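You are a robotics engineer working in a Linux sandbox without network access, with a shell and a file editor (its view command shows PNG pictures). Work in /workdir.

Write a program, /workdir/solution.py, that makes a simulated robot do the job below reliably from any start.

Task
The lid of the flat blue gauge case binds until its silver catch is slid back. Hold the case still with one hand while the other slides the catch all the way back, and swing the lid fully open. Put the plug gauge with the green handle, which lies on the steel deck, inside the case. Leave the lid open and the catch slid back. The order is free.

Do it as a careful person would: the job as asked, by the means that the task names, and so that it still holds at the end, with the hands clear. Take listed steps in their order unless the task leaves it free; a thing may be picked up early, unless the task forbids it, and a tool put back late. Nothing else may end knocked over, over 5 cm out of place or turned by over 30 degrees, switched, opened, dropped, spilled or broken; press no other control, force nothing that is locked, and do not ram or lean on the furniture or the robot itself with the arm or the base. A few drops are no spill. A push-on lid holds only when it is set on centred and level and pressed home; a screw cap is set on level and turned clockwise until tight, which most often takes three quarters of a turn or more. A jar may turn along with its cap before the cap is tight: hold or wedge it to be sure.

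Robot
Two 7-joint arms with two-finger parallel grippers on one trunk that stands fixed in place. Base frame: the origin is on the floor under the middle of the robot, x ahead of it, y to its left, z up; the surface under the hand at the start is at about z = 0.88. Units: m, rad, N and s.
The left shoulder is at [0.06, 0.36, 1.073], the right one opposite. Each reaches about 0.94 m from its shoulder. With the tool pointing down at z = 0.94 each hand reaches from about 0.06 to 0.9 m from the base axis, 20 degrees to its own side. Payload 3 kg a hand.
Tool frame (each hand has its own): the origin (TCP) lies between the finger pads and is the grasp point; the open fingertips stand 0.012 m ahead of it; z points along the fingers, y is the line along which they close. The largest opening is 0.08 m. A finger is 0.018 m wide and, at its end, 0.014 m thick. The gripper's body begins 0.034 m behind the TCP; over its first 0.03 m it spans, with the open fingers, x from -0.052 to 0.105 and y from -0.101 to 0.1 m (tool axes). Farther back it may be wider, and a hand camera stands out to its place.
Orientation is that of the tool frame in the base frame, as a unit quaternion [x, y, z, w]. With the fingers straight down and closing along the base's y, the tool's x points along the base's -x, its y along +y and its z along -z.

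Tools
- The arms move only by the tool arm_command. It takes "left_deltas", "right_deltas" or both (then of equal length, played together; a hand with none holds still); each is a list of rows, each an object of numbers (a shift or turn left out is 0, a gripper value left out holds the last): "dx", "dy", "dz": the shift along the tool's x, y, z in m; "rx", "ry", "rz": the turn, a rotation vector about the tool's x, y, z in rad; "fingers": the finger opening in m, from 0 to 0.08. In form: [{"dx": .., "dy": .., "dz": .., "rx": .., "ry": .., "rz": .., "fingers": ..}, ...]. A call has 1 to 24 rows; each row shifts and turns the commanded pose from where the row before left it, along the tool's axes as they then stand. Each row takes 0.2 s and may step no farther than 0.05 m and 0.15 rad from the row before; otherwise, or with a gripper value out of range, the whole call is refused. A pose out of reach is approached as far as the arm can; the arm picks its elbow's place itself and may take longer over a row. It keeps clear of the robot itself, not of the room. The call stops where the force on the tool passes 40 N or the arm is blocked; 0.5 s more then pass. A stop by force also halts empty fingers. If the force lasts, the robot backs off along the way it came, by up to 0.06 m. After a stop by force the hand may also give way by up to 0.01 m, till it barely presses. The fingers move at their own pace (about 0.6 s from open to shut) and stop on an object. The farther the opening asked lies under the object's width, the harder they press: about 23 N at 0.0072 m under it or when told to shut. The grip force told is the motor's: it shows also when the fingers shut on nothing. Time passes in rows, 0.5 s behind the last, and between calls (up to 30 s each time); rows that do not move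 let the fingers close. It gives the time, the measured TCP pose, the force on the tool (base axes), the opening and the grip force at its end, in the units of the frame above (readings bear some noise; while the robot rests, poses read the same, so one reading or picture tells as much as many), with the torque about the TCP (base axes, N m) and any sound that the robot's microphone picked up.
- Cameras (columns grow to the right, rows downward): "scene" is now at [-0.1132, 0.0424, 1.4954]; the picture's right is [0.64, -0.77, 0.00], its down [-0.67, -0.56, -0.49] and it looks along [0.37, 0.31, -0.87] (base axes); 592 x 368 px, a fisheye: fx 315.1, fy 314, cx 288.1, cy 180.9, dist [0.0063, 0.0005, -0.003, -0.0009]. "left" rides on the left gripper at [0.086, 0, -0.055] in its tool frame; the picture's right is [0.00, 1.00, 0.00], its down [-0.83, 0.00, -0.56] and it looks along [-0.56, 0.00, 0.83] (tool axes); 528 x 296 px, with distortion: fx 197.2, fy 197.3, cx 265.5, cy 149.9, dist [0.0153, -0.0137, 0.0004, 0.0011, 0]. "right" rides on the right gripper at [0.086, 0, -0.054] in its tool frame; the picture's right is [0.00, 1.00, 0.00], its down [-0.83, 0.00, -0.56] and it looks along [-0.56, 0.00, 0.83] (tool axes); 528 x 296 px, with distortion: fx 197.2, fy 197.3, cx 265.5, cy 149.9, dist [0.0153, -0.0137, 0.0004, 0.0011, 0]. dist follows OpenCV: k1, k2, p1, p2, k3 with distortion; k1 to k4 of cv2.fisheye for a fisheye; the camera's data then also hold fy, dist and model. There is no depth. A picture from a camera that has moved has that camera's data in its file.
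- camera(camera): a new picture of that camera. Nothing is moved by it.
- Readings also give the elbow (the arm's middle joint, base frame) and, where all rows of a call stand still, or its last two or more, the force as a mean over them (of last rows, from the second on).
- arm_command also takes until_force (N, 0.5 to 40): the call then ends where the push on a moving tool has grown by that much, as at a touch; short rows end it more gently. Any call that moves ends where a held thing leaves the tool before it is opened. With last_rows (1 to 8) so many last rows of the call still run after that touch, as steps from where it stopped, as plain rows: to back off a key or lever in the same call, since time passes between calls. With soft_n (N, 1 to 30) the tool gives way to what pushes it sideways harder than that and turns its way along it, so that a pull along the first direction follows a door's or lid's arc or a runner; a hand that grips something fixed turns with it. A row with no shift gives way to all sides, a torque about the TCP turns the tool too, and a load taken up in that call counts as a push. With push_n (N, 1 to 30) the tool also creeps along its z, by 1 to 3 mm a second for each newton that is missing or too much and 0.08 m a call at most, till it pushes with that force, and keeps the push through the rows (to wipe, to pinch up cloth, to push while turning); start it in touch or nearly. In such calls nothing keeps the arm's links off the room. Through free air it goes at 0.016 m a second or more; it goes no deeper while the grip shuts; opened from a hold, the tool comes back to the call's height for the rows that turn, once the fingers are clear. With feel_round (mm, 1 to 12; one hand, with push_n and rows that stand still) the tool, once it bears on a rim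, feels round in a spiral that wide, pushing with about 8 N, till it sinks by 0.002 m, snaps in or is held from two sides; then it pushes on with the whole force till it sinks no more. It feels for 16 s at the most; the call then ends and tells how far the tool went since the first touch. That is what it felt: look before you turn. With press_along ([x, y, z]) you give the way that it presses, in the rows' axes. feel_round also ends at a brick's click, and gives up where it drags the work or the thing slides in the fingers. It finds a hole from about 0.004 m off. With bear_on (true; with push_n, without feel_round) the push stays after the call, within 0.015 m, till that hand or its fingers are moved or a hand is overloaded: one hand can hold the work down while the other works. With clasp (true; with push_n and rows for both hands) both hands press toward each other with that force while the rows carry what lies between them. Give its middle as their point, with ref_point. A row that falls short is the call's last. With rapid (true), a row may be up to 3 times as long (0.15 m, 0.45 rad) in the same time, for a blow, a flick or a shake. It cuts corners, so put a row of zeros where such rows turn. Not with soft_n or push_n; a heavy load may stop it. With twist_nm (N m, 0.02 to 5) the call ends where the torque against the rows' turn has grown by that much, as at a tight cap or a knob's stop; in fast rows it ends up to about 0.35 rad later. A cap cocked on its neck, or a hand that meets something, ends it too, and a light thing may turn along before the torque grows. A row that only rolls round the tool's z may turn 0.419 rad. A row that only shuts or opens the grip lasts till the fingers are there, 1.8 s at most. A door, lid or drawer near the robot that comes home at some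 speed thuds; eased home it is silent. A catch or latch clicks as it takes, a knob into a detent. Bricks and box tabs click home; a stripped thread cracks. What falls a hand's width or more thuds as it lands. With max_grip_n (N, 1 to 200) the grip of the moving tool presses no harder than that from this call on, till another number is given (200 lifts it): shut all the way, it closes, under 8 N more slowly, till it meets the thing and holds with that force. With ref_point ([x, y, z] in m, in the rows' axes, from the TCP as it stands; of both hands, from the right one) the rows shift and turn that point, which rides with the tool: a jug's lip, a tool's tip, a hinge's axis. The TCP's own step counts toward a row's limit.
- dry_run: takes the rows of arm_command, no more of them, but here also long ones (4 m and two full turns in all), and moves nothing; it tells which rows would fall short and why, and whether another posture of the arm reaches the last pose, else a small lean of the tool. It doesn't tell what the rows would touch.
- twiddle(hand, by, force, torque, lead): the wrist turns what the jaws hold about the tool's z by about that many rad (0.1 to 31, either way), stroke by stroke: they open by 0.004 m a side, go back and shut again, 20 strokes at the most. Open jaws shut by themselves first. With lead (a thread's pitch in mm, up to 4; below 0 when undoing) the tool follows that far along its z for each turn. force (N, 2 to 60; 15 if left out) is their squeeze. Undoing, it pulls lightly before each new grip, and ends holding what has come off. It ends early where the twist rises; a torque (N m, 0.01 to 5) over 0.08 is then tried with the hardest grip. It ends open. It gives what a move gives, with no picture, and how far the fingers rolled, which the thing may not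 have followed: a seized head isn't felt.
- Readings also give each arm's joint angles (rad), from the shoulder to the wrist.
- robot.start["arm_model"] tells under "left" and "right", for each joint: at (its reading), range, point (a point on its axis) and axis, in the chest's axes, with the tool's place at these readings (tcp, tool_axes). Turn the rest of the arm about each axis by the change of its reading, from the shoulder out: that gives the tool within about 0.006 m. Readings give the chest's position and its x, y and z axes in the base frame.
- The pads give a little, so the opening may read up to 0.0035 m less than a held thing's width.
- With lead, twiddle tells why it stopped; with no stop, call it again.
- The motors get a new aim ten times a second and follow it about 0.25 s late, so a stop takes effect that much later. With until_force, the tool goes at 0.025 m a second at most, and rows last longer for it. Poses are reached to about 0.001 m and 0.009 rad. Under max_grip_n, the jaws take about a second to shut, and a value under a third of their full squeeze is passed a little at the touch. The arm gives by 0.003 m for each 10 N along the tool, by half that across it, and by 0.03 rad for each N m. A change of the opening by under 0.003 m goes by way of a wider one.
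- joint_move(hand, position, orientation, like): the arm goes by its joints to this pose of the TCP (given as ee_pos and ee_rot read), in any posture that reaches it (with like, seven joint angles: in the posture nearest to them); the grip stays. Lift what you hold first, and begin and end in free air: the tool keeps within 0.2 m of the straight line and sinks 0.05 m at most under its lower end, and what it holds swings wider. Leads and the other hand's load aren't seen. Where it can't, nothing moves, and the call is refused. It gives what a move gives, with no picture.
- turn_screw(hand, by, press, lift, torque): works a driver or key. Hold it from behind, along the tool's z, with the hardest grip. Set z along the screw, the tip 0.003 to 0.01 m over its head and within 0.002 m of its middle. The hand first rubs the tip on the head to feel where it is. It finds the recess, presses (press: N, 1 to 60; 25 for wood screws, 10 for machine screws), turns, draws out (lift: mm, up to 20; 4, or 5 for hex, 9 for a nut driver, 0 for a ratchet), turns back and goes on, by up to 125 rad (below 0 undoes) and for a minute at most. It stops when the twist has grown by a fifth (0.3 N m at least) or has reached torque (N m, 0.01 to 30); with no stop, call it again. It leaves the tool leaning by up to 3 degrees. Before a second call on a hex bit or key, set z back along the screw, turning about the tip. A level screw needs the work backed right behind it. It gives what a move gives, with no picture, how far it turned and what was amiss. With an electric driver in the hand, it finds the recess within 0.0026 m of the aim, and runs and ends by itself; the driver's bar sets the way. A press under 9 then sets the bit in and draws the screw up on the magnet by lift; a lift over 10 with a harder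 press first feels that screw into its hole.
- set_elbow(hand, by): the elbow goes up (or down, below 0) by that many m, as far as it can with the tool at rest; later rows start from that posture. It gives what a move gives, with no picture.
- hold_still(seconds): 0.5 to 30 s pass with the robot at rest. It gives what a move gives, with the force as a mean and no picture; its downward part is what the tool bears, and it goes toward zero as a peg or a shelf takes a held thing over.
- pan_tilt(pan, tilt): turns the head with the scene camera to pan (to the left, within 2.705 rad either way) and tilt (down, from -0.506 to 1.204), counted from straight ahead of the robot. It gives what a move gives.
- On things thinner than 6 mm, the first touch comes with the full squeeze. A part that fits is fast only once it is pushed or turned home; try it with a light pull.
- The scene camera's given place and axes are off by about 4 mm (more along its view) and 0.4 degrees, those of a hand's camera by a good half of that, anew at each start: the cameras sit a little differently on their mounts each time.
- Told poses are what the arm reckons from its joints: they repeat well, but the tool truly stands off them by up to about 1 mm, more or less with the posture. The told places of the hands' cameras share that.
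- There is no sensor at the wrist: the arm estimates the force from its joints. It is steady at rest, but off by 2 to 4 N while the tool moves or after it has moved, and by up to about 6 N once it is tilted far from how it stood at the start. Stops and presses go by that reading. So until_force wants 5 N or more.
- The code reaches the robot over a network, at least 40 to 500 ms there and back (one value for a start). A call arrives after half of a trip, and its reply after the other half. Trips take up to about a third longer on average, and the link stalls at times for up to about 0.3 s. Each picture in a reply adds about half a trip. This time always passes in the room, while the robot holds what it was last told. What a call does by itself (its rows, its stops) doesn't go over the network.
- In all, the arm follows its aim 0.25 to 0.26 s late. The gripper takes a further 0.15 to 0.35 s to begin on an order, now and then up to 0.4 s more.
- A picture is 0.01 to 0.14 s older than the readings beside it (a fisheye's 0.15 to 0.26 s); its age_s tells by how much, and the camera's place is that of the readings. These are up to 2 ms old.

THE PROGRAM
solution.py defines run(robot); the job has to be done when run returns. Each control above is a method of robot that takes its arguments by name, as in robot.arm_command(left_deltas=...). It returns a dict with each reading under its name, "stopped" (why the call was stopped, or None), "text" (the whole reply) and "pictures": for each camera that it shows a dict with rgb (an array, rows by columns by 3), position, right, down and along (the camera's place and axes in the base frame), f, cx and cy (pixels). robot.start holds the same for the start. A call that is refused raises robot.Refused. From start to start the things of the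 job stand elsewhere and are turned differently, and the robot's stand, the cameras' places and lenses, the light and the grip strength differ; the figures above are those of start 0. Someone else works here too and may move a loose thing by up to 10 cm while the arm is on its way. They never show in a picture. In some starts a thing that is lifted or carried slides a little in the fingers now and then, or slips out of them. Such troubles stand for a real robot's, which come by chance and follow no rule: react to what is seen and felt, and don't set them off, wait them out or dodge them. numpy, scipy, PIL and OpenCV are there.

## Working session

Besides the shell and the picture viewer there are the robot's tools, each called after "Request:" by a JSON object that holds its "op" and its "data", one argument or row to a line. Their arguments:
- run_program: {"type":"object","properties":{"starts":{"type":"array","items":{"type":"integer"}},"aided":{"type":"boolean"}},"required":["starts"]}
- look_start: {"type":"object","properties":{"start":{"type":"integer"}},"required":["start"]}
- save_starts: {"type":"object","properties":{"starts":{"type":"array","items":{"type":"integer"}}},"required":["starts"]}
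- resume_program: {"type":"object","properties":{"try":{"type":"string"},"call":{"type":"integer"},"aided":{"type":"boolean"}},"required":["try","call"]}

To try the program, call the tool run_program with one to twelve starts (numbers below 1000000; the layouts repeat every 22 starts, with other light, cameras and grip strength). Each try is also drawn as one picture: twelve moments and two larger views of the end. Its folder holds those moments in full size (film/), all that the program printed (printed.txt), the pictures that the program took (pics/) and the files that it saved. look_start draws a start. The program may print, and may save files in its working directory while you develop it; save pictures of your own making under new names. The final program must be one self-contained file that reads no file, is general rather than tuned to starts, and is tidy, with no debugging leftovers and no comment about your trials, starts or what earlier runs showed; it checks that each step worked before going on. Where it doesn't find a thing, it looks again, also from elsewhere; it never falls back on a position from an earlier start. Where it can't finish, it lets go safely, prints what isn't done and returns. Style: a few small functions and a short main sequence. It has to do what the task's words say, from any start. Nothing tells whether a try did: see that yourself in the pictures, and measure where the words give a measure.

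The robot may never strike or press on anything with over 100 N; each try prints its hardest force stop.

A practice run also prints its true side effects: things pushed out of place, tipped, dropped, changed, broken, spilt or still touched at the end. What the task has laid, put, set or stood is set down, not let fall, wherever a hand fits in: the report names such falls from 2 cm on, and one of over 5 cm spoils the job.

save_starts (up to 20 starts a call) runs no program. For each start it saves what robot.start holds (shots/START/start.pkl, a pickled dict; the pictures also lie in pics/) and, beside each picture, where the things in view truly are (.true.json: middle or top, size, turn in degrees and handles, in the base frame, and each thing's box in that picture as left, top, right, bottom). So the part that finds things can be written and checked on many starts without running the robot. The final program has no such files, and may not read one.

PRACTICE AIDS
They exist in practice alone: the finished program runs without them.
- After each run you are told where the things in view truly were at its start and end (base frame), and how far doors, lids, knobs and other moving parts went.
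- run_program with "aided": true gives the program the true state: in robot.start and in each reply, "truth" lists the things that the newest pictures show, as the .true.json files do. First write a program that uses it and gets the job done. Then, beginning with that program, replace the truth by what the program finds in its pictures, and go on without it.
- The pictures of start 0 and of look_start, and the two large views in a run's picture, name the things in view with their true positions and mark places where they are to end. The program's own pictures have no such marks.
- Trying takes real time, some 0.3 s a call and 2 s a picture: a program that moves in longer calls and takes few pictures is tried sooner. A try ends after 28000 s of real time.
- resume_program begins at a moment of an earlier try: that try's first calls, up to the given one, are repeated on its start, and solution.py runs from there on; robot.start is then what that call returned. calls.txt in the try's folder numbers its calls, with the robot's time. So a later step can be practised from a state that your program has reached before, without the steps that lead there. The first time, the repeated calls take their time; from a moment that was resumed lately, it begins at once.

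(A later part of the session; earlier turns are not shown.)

```bash
cd /workdir && cat src/build.sh && wc -l src/*.py && cat src/a_head.py src/c_vis.py
```

```text
#!/bin/bash
cd /workdir/src
if [ "$1" = final ]; then cat a_head.py c_vis.py b_arm.py d_job.py | sed -e :a -e '/^\n*$/{$d;N;ba' -e '}' > ../solution.py
else cat a_head.py c_vis.py b_arm.py d_job.py dev_wrap.py $1 > ../solution.py; fi
python3 -c "import ast;ast.parse(open('../solution.py').read())"
   84 src/a_head.py
  127 src/b_arm.py
  135 src/c_vis.py
  363 src/d_job.py
   41 src/dev_drop.py
    6 src/dev_truth.py
   54 src/dev_wrap.py
  810 total
"""Slide the gauge case's catch back, swing its lid open and lay the green plug gauge inside.

A place is (x, y, heading). The case's heading points from its hinge to its catch, and a fourth
number is its lid's angle. The gauge's place is its handle's middle, heading for its tip.
A pose is (position, rotation matrix) of a tool, and a path is a list of poses.
"""
from itertools import permutations, product

import cv2
import numpy as np
from scipy.optimize import minimize
from scipy.spatial.distance import cdist
from scipy.spatial.transform import Rotation

UP = np.array([0.0, 0.0, 1.0])
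DECK, RAIL = 0.88, 0.894        # heights of the steel deck and of the rail between it and the belt
DEPTH = 0.285                   # the deck, from its near edge to the rail
RIM, TOP = 0.908, 0.918         # heights of the case's rim and of its shut lid
HINGE, CATCH = -0.065, 0.069    # how far these lie ahead of the case's middle
TRAVEL = 0.022                  # the catch's way, to the case's right
OPEN = np.radians(105)          # the lid's stop
TIP = 0.012                     # fingertips, ahead of the TCP
CARRY, HOVER = 0.94, 1.12       # heights of the TCP for carrying and for looking
MARGIN = 0.004                  # least room between a hand and what it passes


class Trouble(Exception):
    """A step did not work out."""


def check(condition, complaint):
    if not condition:
        raise Trouble(complaint)


# ---------------------------------------------------------------- geometry

def turn(axes, angles):
    return Rotation.from_euler(axes, angles).as_matrix()


def lattice(xs, ys, zs):
    return np.stack(np.meshgrid(xs, ys, zs, indexing="ij"), axis=-1).reshape(-1, 3)


def at(place, points):
    """Base coordinates of points given ahead of and to the left of a place, and by height."""
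    return np.asarray(points) @ turn("z", place[2]).T + [place[0], place[1], 0]


def on_lid(points, angle):
    """Where points of the shut lid are once it has swung by the angle."""
    hinge = np.array([HINGE, 0, RIM])
    return (np.asarray(points) - hinge) @ turn("y", angle) + hinge


def aim(heading, lean=0.0, roll=0.0):
    """Fingers down, the hand leaning toward the heading, its camera that way but for the roll."""
    return turn("ZYZ", [heading, lean, roll]) @ np.diag([1.0, -1.0, -1.0])


def raised(pose, height):
    return np.r_[pose[0][:2], height], pose[1]


def shifted(pose, shift):
    return pose[0] + shift, pose[1]


def backed(pose, distance):
    return shifted(pose, -distance * pose[1][:, 2])


def subdivide(path, step):
    """The path with poses put in, so that none is more than a row from the one before."""
    poses = [path[0]]
    for (p0, r0), (p1, r1) in zip(path, path[1:]):
        spin = Rotation.from_matrix(r0.T @ r1).as_rotvec()
        count = int(max(np.linalg.norm(p1 - p0) / step, np.linalg.norm(spin) / 0.14)) + 1
        poses += [(p0 + k * (p1 - p0), r0 @ Rotation.from_rotvec(k * spin).as_matrix())
                  for k in np.arange(1, count + 1) / count]
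    return poses


# ---------------------------------------------------------------- seeing

BASE = lattice((-0.064, 0.0625), (-0.081, 0.081), (DECK + 0.002, RIM))
LID = lattice((-0.0635, 0.061), (-0.0805, 0.0805), (RIM, TOP - 0.002))
LABEL = lattice((-0.0555, -0.0125), (-0.074, -0.0345), TOP)
HANDLE = lattice((-0.0275, 0.0275), (-0.006, 0.006), (DECK + 0.005, DECK + 0.012))


class View:
    """A new picture, balanced on its greys, with its camera's geometry."""

    def __init__(self, picture):
        self.picture, self.is_head = picture, picture["model"] == "fisheye"
        self.above_fingers = slice(None if self.is_head else int(picture["cy"] + 0.25 * picture["fy"]))
        rgb = cv2.GaussianBlur(picture["rgb"].astype(np.float32), (0, 0), 0.7) + 8
        tints = np.log(rgb[(rgb.min(2) > 50) & (rgb.max(2) < 255)][::9])
        tints, cast = tints - tints.mean(1, keepdims=True), np.zeros(3, np.float32)
        for _ in range(4):
            off = np.linalg.norm(tints - cast, axis=1)
            cast = np.median(tints[off <= np.quantile(off, 0.4)], axis=0)
        red, green, blue = np.moveaxis(np.log(rgb) - cast, 2, 0)
        blue = np.where(rgb[..., 2] > 250, np.maximum(blue, 2 * green - red), blue)    # overexposed
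        self.light = green
        self.blue = np.clip(np.minimum(blue - red, 2 * (blue - green)), 0, 0.5)
        self.green = np.clip(green - np.maximum(red, blue), 0, 0.5)
        self.red = np.clip(red - np.maximum(green, blue) - 0.2, 0, 0.5)

    def pixels(self, points):
        camera = self.picture
        x, y, z = np.array([camera["right"], camera["down"], camera["along"]]) @ (points - camera["position"]).T
        k, radius = camera["dist"], np.hypot(x, y) + 1e-9
        angle = np.arctan2(radius, z)
        if self.is_head:
            bent = angle * np.polyval([k[3], k[2], k[1], k[0], 1], angle ** 2)
        else:
            slope = np.tan(np.minimum(angle, 1.4))
            bent = slope * np.polyval([k[4], k[1], k[0], 1], np.minimum(slope ** 2, 2))
        return np.c_[camera["cx"] + camera["f"] * bent * x / radius, camera["cy"] + camera["fy"] * bent * y / radius]

    def sample(self, colour, place, xs, ys, height):
        """A colour's strength on a level grid about a place."""
        pixels = self.pixels(at(place, lattice(xs, ys, height))).reshape(len(xs), len(ys), 2)
        return cv2.remap(colour, np.float32(pixels), None, cv2.INTER_LINEAR)

    def blobs(self, colour, height):
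        """The x and y of the points of each spot of a colour, taken to lie at a height over the bench."""
        xs, ys = np.arange(0.25, 0.85, 0.002), np.arange(-0.65, 0.85, 0.002)
        mask = self.sample(colour, (0, 0, 0), xs, ys, height) > 0.2
        _, labels, stats, _ = cv2.connectedComponentsWithStats(np.uint8(mask))
        points = np.float32(lattice(xs, ys, height)[:, :2])
        return [points[labels.ravel() == i] for i in np.flatnonzero(stats[:, cv2.CC_STAT_AREA] > 40) if i]

    def sketch(self, patches):
        """Convex patches (corners, 1 to draw or 0 to wipe out) as this camera would show them."""
        mask = np.zeros(self.light.shape, np.uint8)
        for corners, shade in patches:
            cv2.fillConvexPoly(mask, cv2.convexHull(np.int32(16 * self.pixels(corners))), 255 * shade, cv2.LINE_AA, 4)
        return np.float32(mask) / 255

    def fit(self, colour, patches, guess, steps, blurs):
        """The place near a guess where a thing's patches best cover a colour, and how well (up to 1)."""
        steps = np.diag(steps)[np.nonzero(steps)]
        simplex = np.eye(len(steps) + 1, len(steps), -1)
        for blur in blurs:
            contrast = colour - cv2.GaussianBlur(colour, (0, 0), blur)
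            best = minimize(lambda move: -np.vdot(self.sketch(patches(guess + move @ steps)), contrast), simplex[0],
                            method="Nelder-Mead", options={"initial_simplex": simplex, "xatol": 0.03, "fatol": np.inf})
            guess, steps = guess + best.x @ steps, steps / 2
        mask, colour = self.sketch(patches(guess))[self.above_fingers], colour[self.above_fingers]
        near = cv2.GaussianBlur(mask, (0, 0), 2 * blurs[-1]) > 0.01
        return guess, np.corrcoef(mask[near], colour[near])[0, 1] if colour[near].any() else 0.0


def best_of(fits, least):
    return max([(None, least)] + fits, key=lambda fit: fit[1])[0]


def fit_case(view, guess, swing=0.0):
    """The case near a guess, and the match. Its height is left free for a hand camera's error."""
    def patches(case):
        parts = [(BASE, 1), (on_lid(LID, case[3]), 1)] + ([(LABEL, 0)] if case[3] < 0.2 else [])
        return [(at(case, corners) + case[4] * UP, shade) for corners, shade in parts]

    lift, blurs = (0.0, (10, 3)) if view.is_head else (0.01, (40, 14, 5))
    case, match = view.fit(view.blue, patches, np.r_[guess, 0], [0.02, 0.02, 0.2, swing, lift], blurs)
    return case[:4], match


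def find_case(view, last):
    """The case, shut and anywhere or about as it was last seen; None if nothing blue has its shape."""
    guesses = [] if last is None else [last + [x, y, 0, 0] for x, y in product((-0.06, 0, 0.06), repeat=2)]
    for blob in view.blobs(view.blue, RIM):
        middle, size, angle = cv2.minAreaRect(blob)
        if min(size) > 0.1:
            guesses += [np.r_[middle, np.radians(angle + quarter), 0] for quarter in (0, 90, 180, 270)]
    return best_of([fit_case(view, guess) for guess in guesses], 0.8)


def find_catch(view, case):
    """How far back the catch's dark tab stands."""
    ways = np.linspace(-0.004, TRAVEL + 0.004, 61)
    light = view.sample(view.light, case, (0.067, 0.0695, 0.072), -ways, TOP + 0.008).mean(0)
    return ways[light <= 0.7 * light.min() + 0.3 * np.median(light)].mean()


def steeliness(view, gauge):
    """How much the gauge's tip looks like round steel: striped with light, and not blue."""
    tip = np.linspace(0.035, 0.048, 10), np.linspace(-0.007, 0.007, 15), DECK + 0.008
    return view.sample(view.light, gauge, *tip).mean(0).std() - view.sample(view.blue, gauge, *tip).mean(0).min()


def find_gauge(view, rail):
    """The gauge on the deck, by its green handle; None if nothing green has its shape."""
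    fits = []
    for blob in view.blobs(view.green, DECK + 0.007):
        middle, size, angle = cv2.minAreaRect(blob)
        if 0.035 < max(size) < 0.09 and min(size) < 0.035 and -0.02 < rail - middle[0] < DEPTH + 0.02:
            guess = np.r_[middle, np.radians(angle + 90 * (size[1] > size[0]))]
            fits.append(view.fit(view.green, lambda place: [(at(place, HANDLE), 1)], guess, [0.004, 0.004, 0.1], (3,)))
    gauge = best_of(fits, 0.6)
    return None if gauge is None else max(gauge, gauge + [0, 0, np.pi], key=lambda place: steeliness(view, place))


def find_rail(view):
    """The x of the rail's near face, from the green belt behind it."""
    edges = [np.quantile(blob[:, 0], 0.01) for blob in view.blobs(view.green, RAIL) if len(blob) > 3000]
    return min((edge - 0.049 for edge in edges if edge > 0.5), default=None)


def find_panel(view):
    """The y of the control panel's side, from its red stop button at the deck's left end."""
    buttons = [blob.mean(0) for blob in view.blobs(view.red, 0.965)]
    return min((y - 0.062 for x, y in buttons if x < 0.6 and y > 0.55), default=None)
```

```bash
cd /workdir && cat src/b_arm.py src/d_job.py
```

```text
# ---------------------------------------------------------------- arms

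class Arm:
    """One arm with its gripper and camera."""

    def __init__(self, robot, side):
        self.robot, self.side, self.reply = robot, side, robot.start
        self.sign = 1 if side == "left" else -1
        self.model = {key: np.array(value) for key, value in robot.start["arm_model"][side].items()}
        self.chest = np.array(robot.start["chest position"])

    def read(self, name):
        return self.reply[f"{self.side}_{name}"]

    @property
    def pose(self):
        return np.array(self.read("ee_pos")), Rotation.from_quat(self.read("ee_rot")).as_matrix()

    def kinematics(self, joints):
        """The tool's position, rotation and Jacobian, and the joints' places."""
        model, rotation, shift, points, axes = self.model, np.eye(3), self.chest, [], []
        spins = Rotation.from_rotvec(model["axis"] * (joints - model["at"])[:, None]).as_matrix()
        for point, axis, spin in zip(model["point"], model["axis"], spins):
            points.append(rotation @ point + shift)
            axes.append(rotation @ axis)
            rotation = rotation @ spin
            shift = points[-1] - rotation @ point
        tcp = rotation @ model["tcp"] + shift
        jacobian = np.hstack([np.cross(axes, tcp - points), axes]).T
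        return tcp, rotation @ model["tool_axes"].T, jacobian, np.array(points)

    def outline(self, joints):
        """Middles of balls of 0.055 m that fill the wrist, the forearm and its inward plate."""
        tcp, rotation, jacobian, points = self.kinematics(joints)
        forearm = np.linspace(points[4], points[3], 8)
        wrist = tcp - np.outer([0.13, 0.17, 0.21, 0.25], rotation[:, 2])
        return np.vstack([wrist, forearm, forearm[:5] - 0.07 * self.sign * jacobian[3:, 5]])

    def track(self, joints, path):
        """The joint angles along a path, or None where it is out of reach."""
        angles = []
        for position, rotation in subdivide(path, 0.04):
            for _ in range(25):
                tcp, axes, jacobian, _ = self.kinematics(joints)
                error = np.r_[position - tcp, Rotation.from_matrix(rotation @ axes.T).as_rotvec()]
                if np.abs(error).max() < 1e-3:
                    break
                change = jacobian.T @ np.linalg.solve(jacobian @ jacobian.T + 1e-4 * np.eye(6), error)
                joints = joints + change / max(1, np.abs(change).max() / 0.4)
            else:
                return None
            angles.append(joints)
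        return np.array(angles)

    def plan(self, path):
        """How freely the arm can follow a path (below 0: not at all), and the joint angles along it."""
        position, rotation = path[0]
        out = position - self.chest - self.model["point"][0]
        bearing = np.arctan2(out[1], out[0])
        roll = self.sign * (np.arctan2(rotation[1, 0], rotation[0, 0]) - bearing - np.pi)
        low, high = self.model["range"].T
        best = (-1.0, None)
        for swivel in (0.0, 0.6, -0.6):
            seed = [-self.sign * bearing - swivel, 0.3, swivel, 1.8, 0, 1.5, (roll + 3.93) % (2 * np.pi) - 3.93]
            angles = self.track(np.array(seed), path)
            if angles is not None:
                stretch, bend = angles[:, 3].min() - 0.45, angles[:, 5].min() + 0.05
                ease = min((angles - low).min(), (high - angles).min(), stretch, bend, 0.5)
                best = max(best, (ease - 0.05 * abs(swivel), angles), key=lambda option: option[0])
            if best[0] > 0.45:
                break
        return best

    def command(self, rows, **options):
        self.reply = self.robot.arm_command(**{f"{self.side}_deltas": rows}, **options)
        return not self.reply["stopped"]

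    def follow(self, path, step=0.04, **options):
        """Move along a path; tell whether the hand got to its end."""
        poses, rows = subdivide([self.pose] + path, step), []
        for (p0, r0), (p1, r1) in zip(poses, poses[1:]):
            delta = np.r_[r0.T @ (p1 - p0), Rotation.from_matrix(r0.T @ r1).as_rotvec()]
            rows.append(dict(zip(("dx", "dy", "dz", "rx", "ry", "rz"), delta.tolist())))
        done = all(self.command(rows[i:i + 24], **options) for i in range(0, len(rows), 24))
        return done and np.linalg.norm(self.pose[0] - path[-1][0]) < 0.01

    def move(self, path, step=0.04):
        check(self.follow(path, step), f"the {self.side} hand did not get to where it was sent")

    def ease(self, pose):
        """Go the last bit slowly, ready to stop at a touch; tell whether the way was free."""
        return self.follow([pose], 0.003, until_force=9)

    def pressing(self, force):
        """The options that make a call press straight down."""
        return {"push_n": force, "press_along": (-self.pose[1][2]).tolist()}

    def grip(self, opening):
        """Set the fingers; tell how far apart they came to rest."""
        self.command([{"fingers": opening}, {}])
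        return self.read("gripper_width")

    def withdraw(self):
        """Back the hand out of its work and up into free air."""
        if self.pose[0][2] < 1.02:
            self.follow([backed(self.pose, 0.1)])
        if self.pose[0][2] < HOVER - 0.02:
            self.follow([raised(self.pose, HOVER)])

    def begin(self, path):
        """Go through free air to a path's first pose, in the posture that suits the path."""
        ease, angles = self.plan(path)
        check(ease >= 0, f"the {self.side} arm cannot reach its work")
        self.withdraw()
        self.reply = self.robot.joint_move(hand=self.side, position=path[0][0].tolist(), like=angles[0].tolist(),
                                           orientation=Rotation.from_matrix(path[0][1]).as_quat().tolist())
        check(not self.reply["stopped"], f"the {self.side} arm was stopped on its way")

    def park(self):
        position = np.array([0.34, 0.55 * self.sign, 1.22])
        if np.linalg.norm(self.pose[0] - position) > 0.01:
            self.begin([(position, aim(np.pi + 0.5 * self.sign))])

    def look(self):
        return View(self.robot.camera(camera=self.side)["pictures"][self.side])


# ---------------------------------------------------------------- the hands' ways

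SHUT_HAND = [                                               # boxes in the tool frame
    [(-0.009, -0.014, -0.005), (0.009, 0.014, TIP)],        # fingertips
    [(-0.011, -0.025, -0.034), (0.011, 0.025, -0.005)],     # fingers
    [(-0.022, -0.101, -0.11), (0.022, 0.101, -0.034)],      # body
    [(-0.052, -0.02, -0.11), (0.11, 0.02, -0.04)],          # camera and mounts
    [(-0.05, -0.05, -0.3), (0.05, 0.05, -0.1)]]             # wrist
PICKING_HAND = SHUT_HAND + [
    [(-0.009, -0.029, -0.005), (0.009, 0.029, TIP)],        # parted fingertips
    [(-0.011, -0.04, -0.034), (0.011, 0.04, -0.005)],       # parted fingers
    [(-0.04, -0.008, 0.0), (0.04, 0.008, 0.014)]]           # gauge
MIDDLE, ENDS = [0.0125, 0, 0], [[-0.0275, 0, 0], [0.0525, 0, 0]]    # of the gauge, from its place


def obstacles(case, rail, panel):
    """Points on the case's rim, catch and open lid, on the rail and on the panel."""
    xs, ys = np.linspace(-0.063, 0.063, 15), np.linspace(-0.081, 0.081, 19)
    parts = [lattice(xs, ys[::18], RIM), lattice(xs[::14], ys, RIM), lattice((0.064, 0.074), -TRAVEL, 0.928),
             on_lid(lattice(np.r_[xs, 0.07], ys, (RIM, TOP + 0.012)), OPEN)]
    return np.vstack([at(case, np.vstack(parts)), lattice(rail, np.arange(-0.6, 0.8, 0.008), RAIL),
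                      lattice(np.arange(rail - DEPTH, rail, 0.01), panel, (0.9, 0.93, 0.96))])


def is_clear(path, points, hand):
    """Whether a hand's boxes keep off the points all along a path."""
    low, high = np.swapaxes(hand, 0, 1)
    for position, rotation in subdivide(path, 0.01)[::-1]:
        local = ((points - position) @ rotation)[:, None]
        if np.linalg.norm(local - np.clip(local, low, high), axis=2).min() < MARGIN:
            return False
    return True


def depth(points, case):
    """How far within the case's walls the outermost of the points lies."""
    local = (points - at(case, [0, 0, 0])) @ turn("z", case[2])
    return ([0.061, 0.079] - np.abs(local[..., :2])).min()


def overhead(spot, heading):
    """The pose that has the hand's camera straight above a spot."""
    rotation = aim(heading, -0.45)
    return np.r_[spot[:2], 1.21] - rotation @ [0.086, 0, -0.055], rotation


def fingertips(point, rotation):
    """The pose that puts the shut fingers' lowest edge at a point's height, their middle over it."""
    drop = np.abs(rotation[2, :2]) @ [0.009, 0.014]
    return point + drop * UP - TIP * rotation[:, 2], rotation


def hold_path(case, side):
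    """Down onto the back of the lid, leaning away from the catch and, if asked, to one side."""
    touch = fingertips(at(case, [-0.038, -0.04 * side, TOP]), aim(case[2] + np.pi + 0.8 * side, 0.55, -0.8 * side))
    return [raised(touch, 1.05), touch]


def catch_path(case, travel=0.0):
    """Down around the catch's tab, leaning away from the case, and along to a little past its stop."""
    grasp, past = (fingertips(at(case, [CATCH, -way, TOP + 0.002]), aim(case[2], 0.3)) for way in (travel, TRAVEL + 0.006))
    return [backed(grasp, 0.11), grasp, past]


def lid_path(case, roll):
    """One slanted finger pad goes under the lid's tongue, carries it up and pushes the lid home."""
    rotation = aim(case[2], 0.56, roll)
    to_tcp = -0.035 * aim(case[2], 0.56)[:, 0] - TIP * rotation[:, 2]
    swing = []
    for angle in np.linspace(0, 107, 19):
        edge = [np.interp(angle, [0, 30, 58, 75], [0.0642, 0.0611, 0.06, 0.05]), 0.003,
                np.interp(angle, [0, 30, 58], [RIM - 0.0046, RIM - 0.0012, RIM])]
        swing.append((at(case, on_lid(edge, np.radians(angle)) - [0.002, 0, 0]) + to_tcp, rotation))
    before = shifted(swing[0], 0.015 * turn("z", case[2])[:, 0])
    return [raised(before, 1.05), before] + swing


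def pull_path(spot, rotation, shift):
    """Shut fingers down onto a spot of the gauge and along the deck."""
    press = fingertips(spot, rotation)
    return [raised(backed(press, 0.07), HOVER), backed(press, 0.07), backed(press, 0.04), press, shifted(press, shift)]


def pick_path(gauge, heading):
    """Down around the gauge's middle, the hand along it and nearest to a heading, and up again."""
    pick = at(gauge, MIDDLE) + (DECK + TIP + 0.002) * UP, aim(gauge[2] + np.pi * round((heading - gauge[2]) / np.pi))
    return [raised(pick, HOVER), pick, raised(pick, CARRY)]


def lay_path(case, side):
    """Down into the case, aslant behind the red gauge, where the hand clears the open lid."""
    lay = at(case, [-0.01, 0.04 * side, DECK + TIP + 0.005]), aim(case[2] + 0.54 * side)
    return [raised(lay, CARRY), lay]


def routes(lifted, arrived, case):
    """Ways to carry the gauge, low ones first: straight, in from a side, round the lid, over the catch or lid."""
    yield []
    for side in (1, -1):
        yield [(at(case, [0.03, 0.2 * side, CARRY]), arrived[1])]
    for side in (1, -1):
        yield [(at(case, [x, 0.145 * side, CARRY]), aim(case[2] + side * np.pi / 2)) for x in (-0.21, 0.03)]
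    for height in (0.952, 1.06):
        yield [raised(lifted, height), raised(arrived, height)]


# ---------------------------------------------------------------- choosing

def plan_catch(arms, case):
    """Which arm holds, from which side, and which one slides, with room between their wrists."""
    options = []
    for (holder, slider), side in product(permutations(arms), (0, 1, -1)):
        hold_ease, holding = holder.plan(hold_path(case, side))
        slide_ease, sliding = slider.plan(catch_path(case))
        if min(hold_ease, slide_ease) >= 0:
            room = cdist(holder.outline(holding[-1]), np.vstack([slider.outline(q) for q in sliding])).min() - 0.11
            options.append((min(hold_ease, slide_ease, 6 * room) + room, holder, side, slider))
    check(options, "the case is out of reach of both hands together")
    return max(options, key=lambda option: option[0])[1:]


def plan_carry(arms, headings, gauge, case, walls):
    """The arm, its hand's heading and its path to take the gauge into the case, or None."""
    points, options = obstacles(case, *walls), []
    for heading, side in product(headings, (1, -1)):
        pick, lay = pick_path(gauge, heading), lay_path(case, side)
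        for rank, via in enumerate(routes(pick[-1], lay[0], case)):
            over_deck = all(0 < walls[0] - position[0] < DEPTH - 0.02 for position, _ in via)
            if over_deck and is_clear(pick + via + lay[:1], points, PICKING_HAND):
                options += [(rank, arm, heading, pick + via + lay) for arm in arms]
    eases = [(arm.plan(path)[0], rank, arm, heading, path) for rank, arm, heading, path in options]
    best = max(eases, key=lambda option: (option[0] >= 0, min(option[0], 0.3) - 0.05 * option[1]), default=(-1,))
    return best[2:] if best[0] >= 0 else None


def plan_pull(arms, gauge, case, walls):
    """The arm and the path that draw the gauge into the open or, if it is mostly in the case, off the walls."""
    points, middle = obstacles(case, *walls), at(gauge, MIDDLE)

    def merit(shift):
        end = middle + shift
        if depth(middle, case) > 0:
            room = min(depth(at(gauge, ENDS) + shift, case), 0.012)
        else:
            room = min(cdist([end[:2]], points[:, :2]).min(), 2 * (end[0] - walls[0] + DEPTH - 0.02), 0.12)
        return room - 0.1 * np.linalg.norm(shift) - 0.05 * np.linalg.norm(end[:2] - case[:2])

    shifts = [way * turn("z", hour * np.pi / 6)[:, 0] for hour in range(12) for way in (0.015, 0.03, 0.045, 0.06, 0.09)]
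    spots = at(gauge, lattice((0, 0.02, -0.02, 0.04), (0, 0.005, -0.005, 0.009, -0.009), DECK + 0.016))
    headings = gauge[2] + np.radians([90, 270, 60, 240, 120, 300, 0, 180])
    for shift, lean, spot, heading in product(sorted(shifts, key=merit)[:-13:-1], (0, 0.5), spots, headings):
        path = pull_path(spot, aim(heading, lean), shift)
        if is_clear(path, points[points[:, 2] > RAIL], SHUT_HAND):
            for arm in arms:
                if arm.plan(path)[0] > 0.1:
                    return arm, path
    raise Trouble("no hand can get at the gauge")


# ---------------------------------------------------------------- the job

class Job:
    """The steps of the job, and what has last been seen of the case, the gauge and the walls about them."""

    def __init__(self, robot):
        self.robot, self.arms = robot, [Arm(robot, "left"), Arm(robot, "right")]
        self.case = self.gauge = self.walls = None

    def clear_hands(self):
        for arm in self.arms:
            arm.withdraw()
        for arm in self.arms:
            arm.park()

    def look_down(self, spot):
        """A picture from straight above a spot, by the hand that gets there best."""
        ways = product(self.arms, [[overhead(spot, quarter * np.pi / 2)] for quarter in range(4)])
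        arm, path = max(ways, key=lambda way: way[0].plan(way[1])[0])
        self.clear_hands()
        arm.begin(path)
        return arm.look()

    def views(self):
        """Pictures of the deck, from the head and then from the hands."""
        for pan in (0.1, 0.6, -0.4):
            self.robot.pan_tilt(pan=pan, tilt=0.85)
            yield View(self.robot.camera(camera="scene")["pictures"]["scene"])
        if self.case is not None:
            yield self.look_down(self.case)
        for y, x in product((0.1, -0.2, 0.4), (0.42, 0.56)):
            yield self.look_down([x, y])

    def survey(self):
        self.clear_hands()
        found = {}
        finders = {"rail": find_rail, "panel": find_panel, "case": lambda view: find_case(view, self.case),
                   "gauge": lambda view: find_gauge(view, found.get("rail", np.inf))}
        for view in self.views():
            for name, find in finders.items():
                if name not in found and (place := find(view)) is not None:
                    found[name] = place
            if len(found) == len(finders):
                break
        self.clear_hands()
        check(len(found) == len(finders), "not found: " + ", ".join(finders.keys() - found.keys()))
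        self.case, self.gauge, self.walls = found["case"], found["gauge"], np.array([found["rail"], found["panel"]])

    def see_case(self, view):
        case, match = fit_case(view, self.case)
        check(match > 0.55 and np.linalg.norm(case[:2] - self.case[:2]) < 0.035, "the case is not where it was")
        self.case = case
        return view

    def see_gauge(self, view):
        gauge = find_gauge(view, self.walls[0])
        check(gauge is not None and np.linalg.norm(gauge[:2] - self.gauge[:2]) < 0.05, "the gauge is not where it was")
        self.walls += gauge[:2] - self.gauge[:2]
        self.gauge = gauge

    def inspect(self):
        """Look at the gauge, and the case if it is near, from above; tell how deep in the case the gauge lies."""
        view = self.look_down(self.gauge)
        self.see_gauge(view)
        if depth(at(self.gauge, MIDDLE), self.case) > -0.09:
            self.see_case(view)
        return depth(at(self.gauge, ENDS), self.case)

    def hold_case(self, arm, side):
        arm.grip(0)
        arm.begin(hold_path(self.case, side))
        self.see_case(arm.look())
        arm.move([raised(hold_path(self.case, side)[1], 0.98)])
        self.see_case(arm.look())
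        touch = hold_path(self.case, side)[1]
        arm.move([shifted(touch, 0.015 * UP)])
        arm.ease(touch)
        arm.command([{}] * 6, bear_on=True, **arm.pressing(18))
        check(abs(arm.pose[0][2] - touch[0][2]) < 0.012 and arm.read("force")[2] > 9, "the case is not held")

    def slide_catch(self):
        holder, side, slider = plan_catch(self.arms, self.case)
        self.hold_case(holder, side)
        slider.grip(0.025)
        slider.begin(catch_path(self.case))
        view = self.see_case(slider.look())
        hover, grasp, past = catch_path(self.case, min(find_catch(view, self.case) + 0.002, TRAVEL))
        slider.move([backed(grasp, 0.02)])
        check(slider.ease(grasp), "something is in the way at the catch")
        if slider.grip(0) > 0.002:
            slider.follow([past], 0.0015, until_force=9)
        slider.grip(0.025)
        slider.move([backed(slider.pose, 0.04), hover])
        view = self.see_case(slider.look())
        check(find_catch(view, self.case) > TRAVEL - 0.002, "the catch is not all the way back")

    def pull_gauge(self):
        """Draw the gauge out of a tight spot under the fingertips."""
        self.inspect()
        arm, (*approach, press, end) = plan_pull(self.arms, self.gauge, self.case, self.walls)
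        self.clear_hands()
        arm.grip(0)
        arm.begin(approach + [press, end])
        arm.move(approach[1:])
        arm.ease(press)
        arm.command([{}] * 3, **arm.pressing(8))
        check(arm.pose[0][2] > press[0][2] - 0.009, "the fingertips missed the gauge")
        arm.follow([shifted(arm.pose, end[0] - press[0])], 0.005, **arm.pressing(8))

    def find_way(self, arms, headings):
        """A plan to take the gauge into the open case; where there is none, the gauge is drawn out instead."""
        plan = plan_carry(arms, headings, self.gauge, self.case, self.walls)
        if not plan:
            self.pull_gauge()
        check(plan, "the gauge lay in a tight spot")
        return plan

    def free_gauge(self):
        return self.find_way(self.arms, self.gauge[2] + np.array([0, np.pi]))

    def open_lid(self):
        arm, roll = max(product(self.arms, (np.pi / 2, -np.pi / 2)),
                        key=lambda way: way[0].plan(lid_path(self.case, way[1]))[0])
        arm.grip(0.07)
        arm.begin(lid_path(self.case, roll))
        self.see_case(arm.look())
        arm.move([raised(lid_path(self.case, roll)[1], 0.975)])
        self.see_case(arm.look())
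        _, before, under, *swing = lid_path(self.case, roll)
        arm.move([shifted(before, 0.012 * UP)])
        check(arm.ease(before), "something is in the way before the lid")
        arm.move([under], 0.004)
        self.case[3] = OPEN
        arm.move(swing)
        clear = shifted(swing[-1], 0.012 * turn("z", self.case[2])[:, 0])
        arm.move([clear], 0.003)
        arm.move([backed(clear, 0.07)])
        case, match = fit_case(arm.look(), self.case, swing=0.2)
        check(match > 0.72 and abs(case[3] - OPEN) < 0.07, "the lid is not fully open")

    def grasp_gauge(self):
        """Take the gauge by its middle; tell the arm and the path on into the case."""
        arm, heading, path = self.free_gauge()
        arm.grip(0.03)
        arm.begin([raised(path[-1], HOVER)])
        self.see_case(arm.look())
        arm.begin(path)
        for height in (CARRY, 0.92):
            self.see_gauge(arm.look())
            _, pick, *carry = self.find_way([arm], [heading])[-1]
            arm.move([raised(pick, arm.pose[0][2]), raised(pick, height)])
        if not arm.ease(pick):
            self.pull_gauge()
            raise Trouble("the fingers did not get down around the gauge")
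        check(0.008 < arm.grip(0) < 0.018, "the fingers missed the gauge")
        return arm, pick, carry

    def carry_gauge(self):
        """Lay the gauge in the case; whatever happens, let go of it only when it is down."""
        arm, pick, (*carry, lay) = self.grasp_gauge()
        try:
            arm.move(carry, 0.02)
            arm.move([raised(lay, 0.928)])
            arm.ease(lay)
            if arm.pose[0][2] > lay[0][2] + 0.011:
                arm.move(carry[::-1], 0.02)
                raise Trouble("the gauge did not go down into the case")
        finally:
            if arm.read("gripper_width") > 0.005 and arm.pose[0][2] > lay[0][2] + 0.011:
                arm.ease(raised(arm.pose, pick[0][2]))
            arm.grip(0.02)
        self.gauge[:2] = lay[0][:2]

    def stow_gauge(self):
        if self.case[3] < OPEN:
            self.open_lid()
        if depth(at(self.gauge, MIDDLE), self.case) < -0.04 or self.inspect() < 0.003:
            if depth(at(self.gauge, MIDDLE), self.case) > 0:
                self.pull_gauge()
            else:
                self.carry_gauge()
            check(self.inspect() >= 0.003, "the gauge does not lie wholly in the case")

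    def attempt(self, *actions):
        """Do the actions in turn, afresh if one goes wrong; tell whether they are done."""
        for _ in range(8):
            try:
                for action in actions:
                    action()
                return True
            except (Trouble, self.robot.Refused) as trouble:
                print(f"{action.__name__}: {trouble}")
        return False


def run(robot):
    job = Job(robot)
    steps = [job.slide_catch, job.free_gauge, job.open_lid, job.stow_gauge]
    while steps and job.attempt(job.survey, steps[0]):
        steps.pop(0)
    if not job.attempt(job.clear_hands):
        steps.append(job.clear_hands)
    print("Not done: " + ", ".join(step.__name__ for step in steps) if steps else "Done.")
```

```bash
cd /workdir && cat tr.py ed.py src/dev_wrap.py; ls; ls runs 2>/dev/null | tail -30
```

```text
import pickle,json,sys,time
src=''.join(open('/workdir/src/'+f).read() for f in('a_head.py','c_vis.py','b_arm.py','d_job.py'));exec(src)
np.set_printoptions(precision=3,suppress=True,linewidth=170)
def layout(i):
    T={}
    for k in (i,i+22):
        for c in('scene','left','right'):
            try:
                for t in json.load(open(f'/workdir/shots/{k}/pics/000_{c}.true.json'))['things']: T.setdefault(t['name'],t)
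            except FileNotFoundError: pass
    class R: start=pickle.load(open(f'/workdir/shots/{i}/start.pkl','rb'))
    c=T['blue gauge case'];g=T['green plug gauge'];e=T.get('belt emergency stop');t=T.get('empty graphite tray')
    if e or t: walls=np.array([e['centre'][0]+0.181 if e else t['centre'][0]-0.132,e['centre'][1]-0.065 if e else t['centre'][1]+0.795])
    else: walls=np.array([find_rail(View(R.start['pictures']['scene'])),0.62])
    g=np.r_[g['centre'][:2],np.radians(g['yaw']+90)];g[:2]=at(g,[-0.0125,0,0])[:2]
    return [Arm(R,'left'),Arm(R,'right')],np.r_[c['centre'][:2],np.radians(c['yaw']),0],g,walls
if __name__=='__main__':
    for i in range(22):
        arms,c,g,w=layout(i);t=time.time()
        p=plan_carry(arms,g[2]+np.array([0,np.pi]),g,c,w)
        print(i,'case',c[:2],round(np.degrees(c[2])),'from rail',round(w[0]-c[0],3),'gauge',g[:2],round(np.degrees(g[2])),None if p is None else (p[0].side,[x.round(2).tolist() for x,_ in p[2][3:-2]]),round(time.time()-t,1))
def edit(p,pairs):
    p='/workdir/src/'+p;s=open(p).read()
    for a,b in pairs:
        assert s.count(a)==1,(s.count(a),a)
        s=s.replace(a,b)
    open(p,'w').write(s)
# ---- development wrapper
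import pickle as _pickle, sys as _sys, traceback as _tb, time as _time
_run = run
_VIEWS = []
TR = {}
def _who():
    return [x.name for x in _tb.extract_stack()[:-2] if x.filename.endswith('solution.py') and x.name not in ('run', 'command', '<genexpr>', 'attempt', 'follow', 'look')]
class _Spy:
    def __init__(s, robot):
        s._r = robot; s.start = robot.start; s.Refused = robot.Refused; s.n = 0; s.t = 0
        s._truth(robot.start)
    def _truth(s, r):
        for t in r.get('truth', []): TR[t['name']] = t
    def __getattr__(s, name):
        f = getattr(s._r, name)
        def call(**kw):
            s.n += 1
            who = _who()
            try: r = f(**kw)
            except s._r.Refused as e:
                print(s.n, name, 'REFUSED', e); raise
            s._truth(r)
            if name == 'camera':
                T = {t['name']: t for t in r.get('truth', [])}
                _VIEWS.append(dict(r['pictures'][kw['camera']], cam=kw['camera'], truth=dict(TR), seen=list(T), who=who, n=s.n))
                c, k, l, g, d = (T.get(x) for x in ('blue gauge case', 'gauge case catch', 'gauge case lid', 'green plug gauge', 'red plug gauge'))
                print(s.n, 'PIC', len(_VIEWS) - 1, kw['camera'], '/'.join(who), *(['case', c['centre'], c['yaw'], c['tilt']] if c else []), *(['catch', k['now']] if k else []), *(['lid', l['now']] if l else []), *(['green', g['centre'], g['yaw'] + 90, g['tilt']] if g else []))
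            else:
                h = kw.get('hand') or ('left' if 'left_deltas' in kw else 'right')
                extra = [l[-60:] for l in r['text'].split('\n') if 'heard' in l or 'reach' in l]
                print(s.n, r['time_s'], name[:5], h[0], '/'.join(who), r[h + '_ee_pos'], 'F', r[h + '_force'], 'w', r[h + '_gripper_width'], r[h + '_grasp_force'], ('STOP ' + r['stopped'][:90]) if r['stopped'] else '', *extra)
            return r
        return call
def _show(name, fmt):
    f = globals()[name]
    def g(*a, **k):
        t = _time.process_time(); r = f(*a, **k)
        if not (name == 'fit_case' and 'find_case' in _who()): print('#  ', name, None if r is None else fmt(r), f'{_time.process_time() - t:.1f}s')
        return r
    globals()[name] = g
_pl = lambda c: [round(float(x), 4) for x in c[:2]] + [round(float(x), 1) for x in (np.degrees(c[2:]) + 180) % 360 - 180]
_show('find_case', _pl); _show('fit_case', lambda r: (_pl(r[0]), round(float(r[1]), 2)))
_show('find_gauge', lambda g: _pl(np.r_[at(g, [0.0125, 0, 0])[:2], g[2]]))
for _n in ('find_catch', 'find_rail', 'find_panel'): _show(_n, lambda x: round(float(x), 4))
_show('plan_catch', lambda r: (r[0].side, r[1])); _show('plan_pull', lambda r: (r[0].side, r[1][-1][1][:, 0].round(2).tolist(), r[1][-2][0].round(3).tolist(), (r[1][-1][0] - r[1][-2][0]).round(3).tolist()))
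_show('plan_carry', lambda r: (r[0].side, round(float(np.degrees(r[1]))), [p.round(3).tolist() for p, _ in r[2][2:-1]]))
def run(robot):
    out = _sys.stdout
    _sys.stdout = open('log.txt', 'w', buffering=1)
    try: _run(_Spy(robot))
    finally:
        _pickle.dump(_VIEWS, open('views.pkl', 'wb'))
        _sys.stdout = out
        print(''.join(l for l in open('log.txt') if l[0] not in '0123456789#' or ('STOP' in l and 'as much as' not in l) or 'heard' in l or 'REFUSED' in l or 'plan_pull' in l)[:2500])
__pycache__
data.py
ed.py
guard.py
guard2.py
kin.py
lib.py
mont.py
old
pics
place_opt.py
plan0.py
plan1.py
runs
sh.py
shots
solution.py
src
start0
t.py
tab.py
tcal.py
tm.py
tp.py
tp2.py
tp_fit.py
tp_show.py
tr.py
tv1.py
tv10.py
tv11.py
tv12.py
tv2.py
tv3.py
tv4.py
tv5.py
tv6.py
tv7.py
tv8.py
tv9.py
vis.py
018_start4
018_start5
018_start6
018_start7
018_start9
019_start1
019_start8
020_start13
020_start14
020_start16
020_start17
020_start18
020_start19
020_start21
021_start13
021_start14
021_start17
021_start19
022_start0
022_start10
022_start11
022_start12
022_start13
022_start2
022_start3
022_start4
022_start5
022_start6
022_start7
022_start9
```

```bash
cd /workdir && time python3 tr.py; ls runs/022_start0 runs/022_start0/film
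```

```text
0 case [0.465 0.109] -106 from rail 0.171 gauge [0.541 0.388] 125 ('left', [[0.53, 0.4, 1.06], [0.43, 0.13, 1.06]]) 0.4
1 case [ 0.522 -0.135] 8 from rail 0.114 gauge [0.617 0.486] -81 None 0.4
2 case [ 0.495 -0.184] -165 from rail 0.196 gauge [0.611 0.224] 101 ('left', [[0.66, 0.01, 0.94], [0.43, -0.05, 0.94]]) 0.7
3 case [ 0.46  -0.063] 101 from rail 0.126 gauge [0.494 0.089] 215 ('left', [[0.48, 0.08, 0.95], [0.42, -0.08, 0.95]]) 0.5
4 case [ 0.547 -0.09 ] 143 from rail 0.139 gauge [0.62  0.324] 88 ('left', []) 0.8
5 case [ 0.488 -0.029] 113 from rail 0.198 gauge [0.547 0.551] 109 ('left', [[0.66, 0.08, 0.94]]) 0.7
6 case [ 0.543 -0.186] 121 from rail 0.143 gauge [0.522 0.096] 21 ('left', []) 0.6
7 case [ 0.595 -0.098] -179 from rail 0.1 gauge [0.639 0.198] 241 ('left', []) 0.8
8 case [0.433 0.2  ] -129 from rail 0.203 gauge [0.615 0.176] 235 None 0.1
9 case [ 0.46  -0.189] 114 from rail 0.171 gauge [0.427 0.162] 256 ('right', [[0.63, -0.08, 0.94]]) 1.2
10 case [ 0.475 -0.029] 35 from rail 0.111 gauge [0.529 0.184] 167 ('left', []) 1.1
11 case [ 0.518 -0.03 ] 108 from rail 0.168 gauge [0.467 0.214] 77 ('left', []) 0.8
12 case [ 0.436 -0.38 ] 135 from rail 0.2 gauge [ 0.378 -0.005] 13 ('right', []) 1.6
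13 case [ 0.461 -0.099] -2 from rail 0.222 gauge [0.531 0.182] 258 ('right', []) 1.0
14 case [ 0.446 -0.189] 84 from rail 0.14 gauge [0.469 0.291] -75 ('left', []) 1.2
15 case [ 0.515 -0.317] -154 from rail 0.121 gauge [0.489 0.21 ] 28 ('right', [[0.4, -0.15, 0.94]]) 1.0
16 case [ 0.479 -0.051] 23 from rail 0.107 gauge [0.539 0.228] 262 ('right', []) 1.5
17 case [ 0.455 -0.123] -158 from rail 0.181 gauge [0.499 0.183] 134 ('left', [[0.6, 0.09, 0.94], [0.37, 0.0, 0.94]]) 0.9
18 case [ 0.451 -0.104] 83 from rail 0.135 gauge [0.5   0.037] 144 ('left', [[0.49, 0.04, 0.95], [0.41, -0.11, 0.95]]) 0.5
19 case [ 0.415 -0.223] -4 from rail 0.221 gauge [0.419 0.244] 99 ('right', []) 1.8
20 case [ 0.444 -0.129] 178 from rail 0.142 gauge [0.462 0.145] -48 ('left', []) 1.1
21 case [ 0.535 -0.328] 82 from rail 0.101 gauge [0.476 0.037] -80 ('right', []) 1.2
runs/022_start0:
calls.txt
film
film.png
log.txt
pics
printed.txt
solution.py
views.pkl

runs/022_start0/film:
00_0s.png
01_7s.png
02_20s.png
03_34s.png
04_46s.png
05_57s.png
06_69s.png
07_81s.png
08_91s.png
09_103s.png
10_118s.png
11_127s.png
real	0m20.730s
user	0m21.186s
sys	0m0.164s
```

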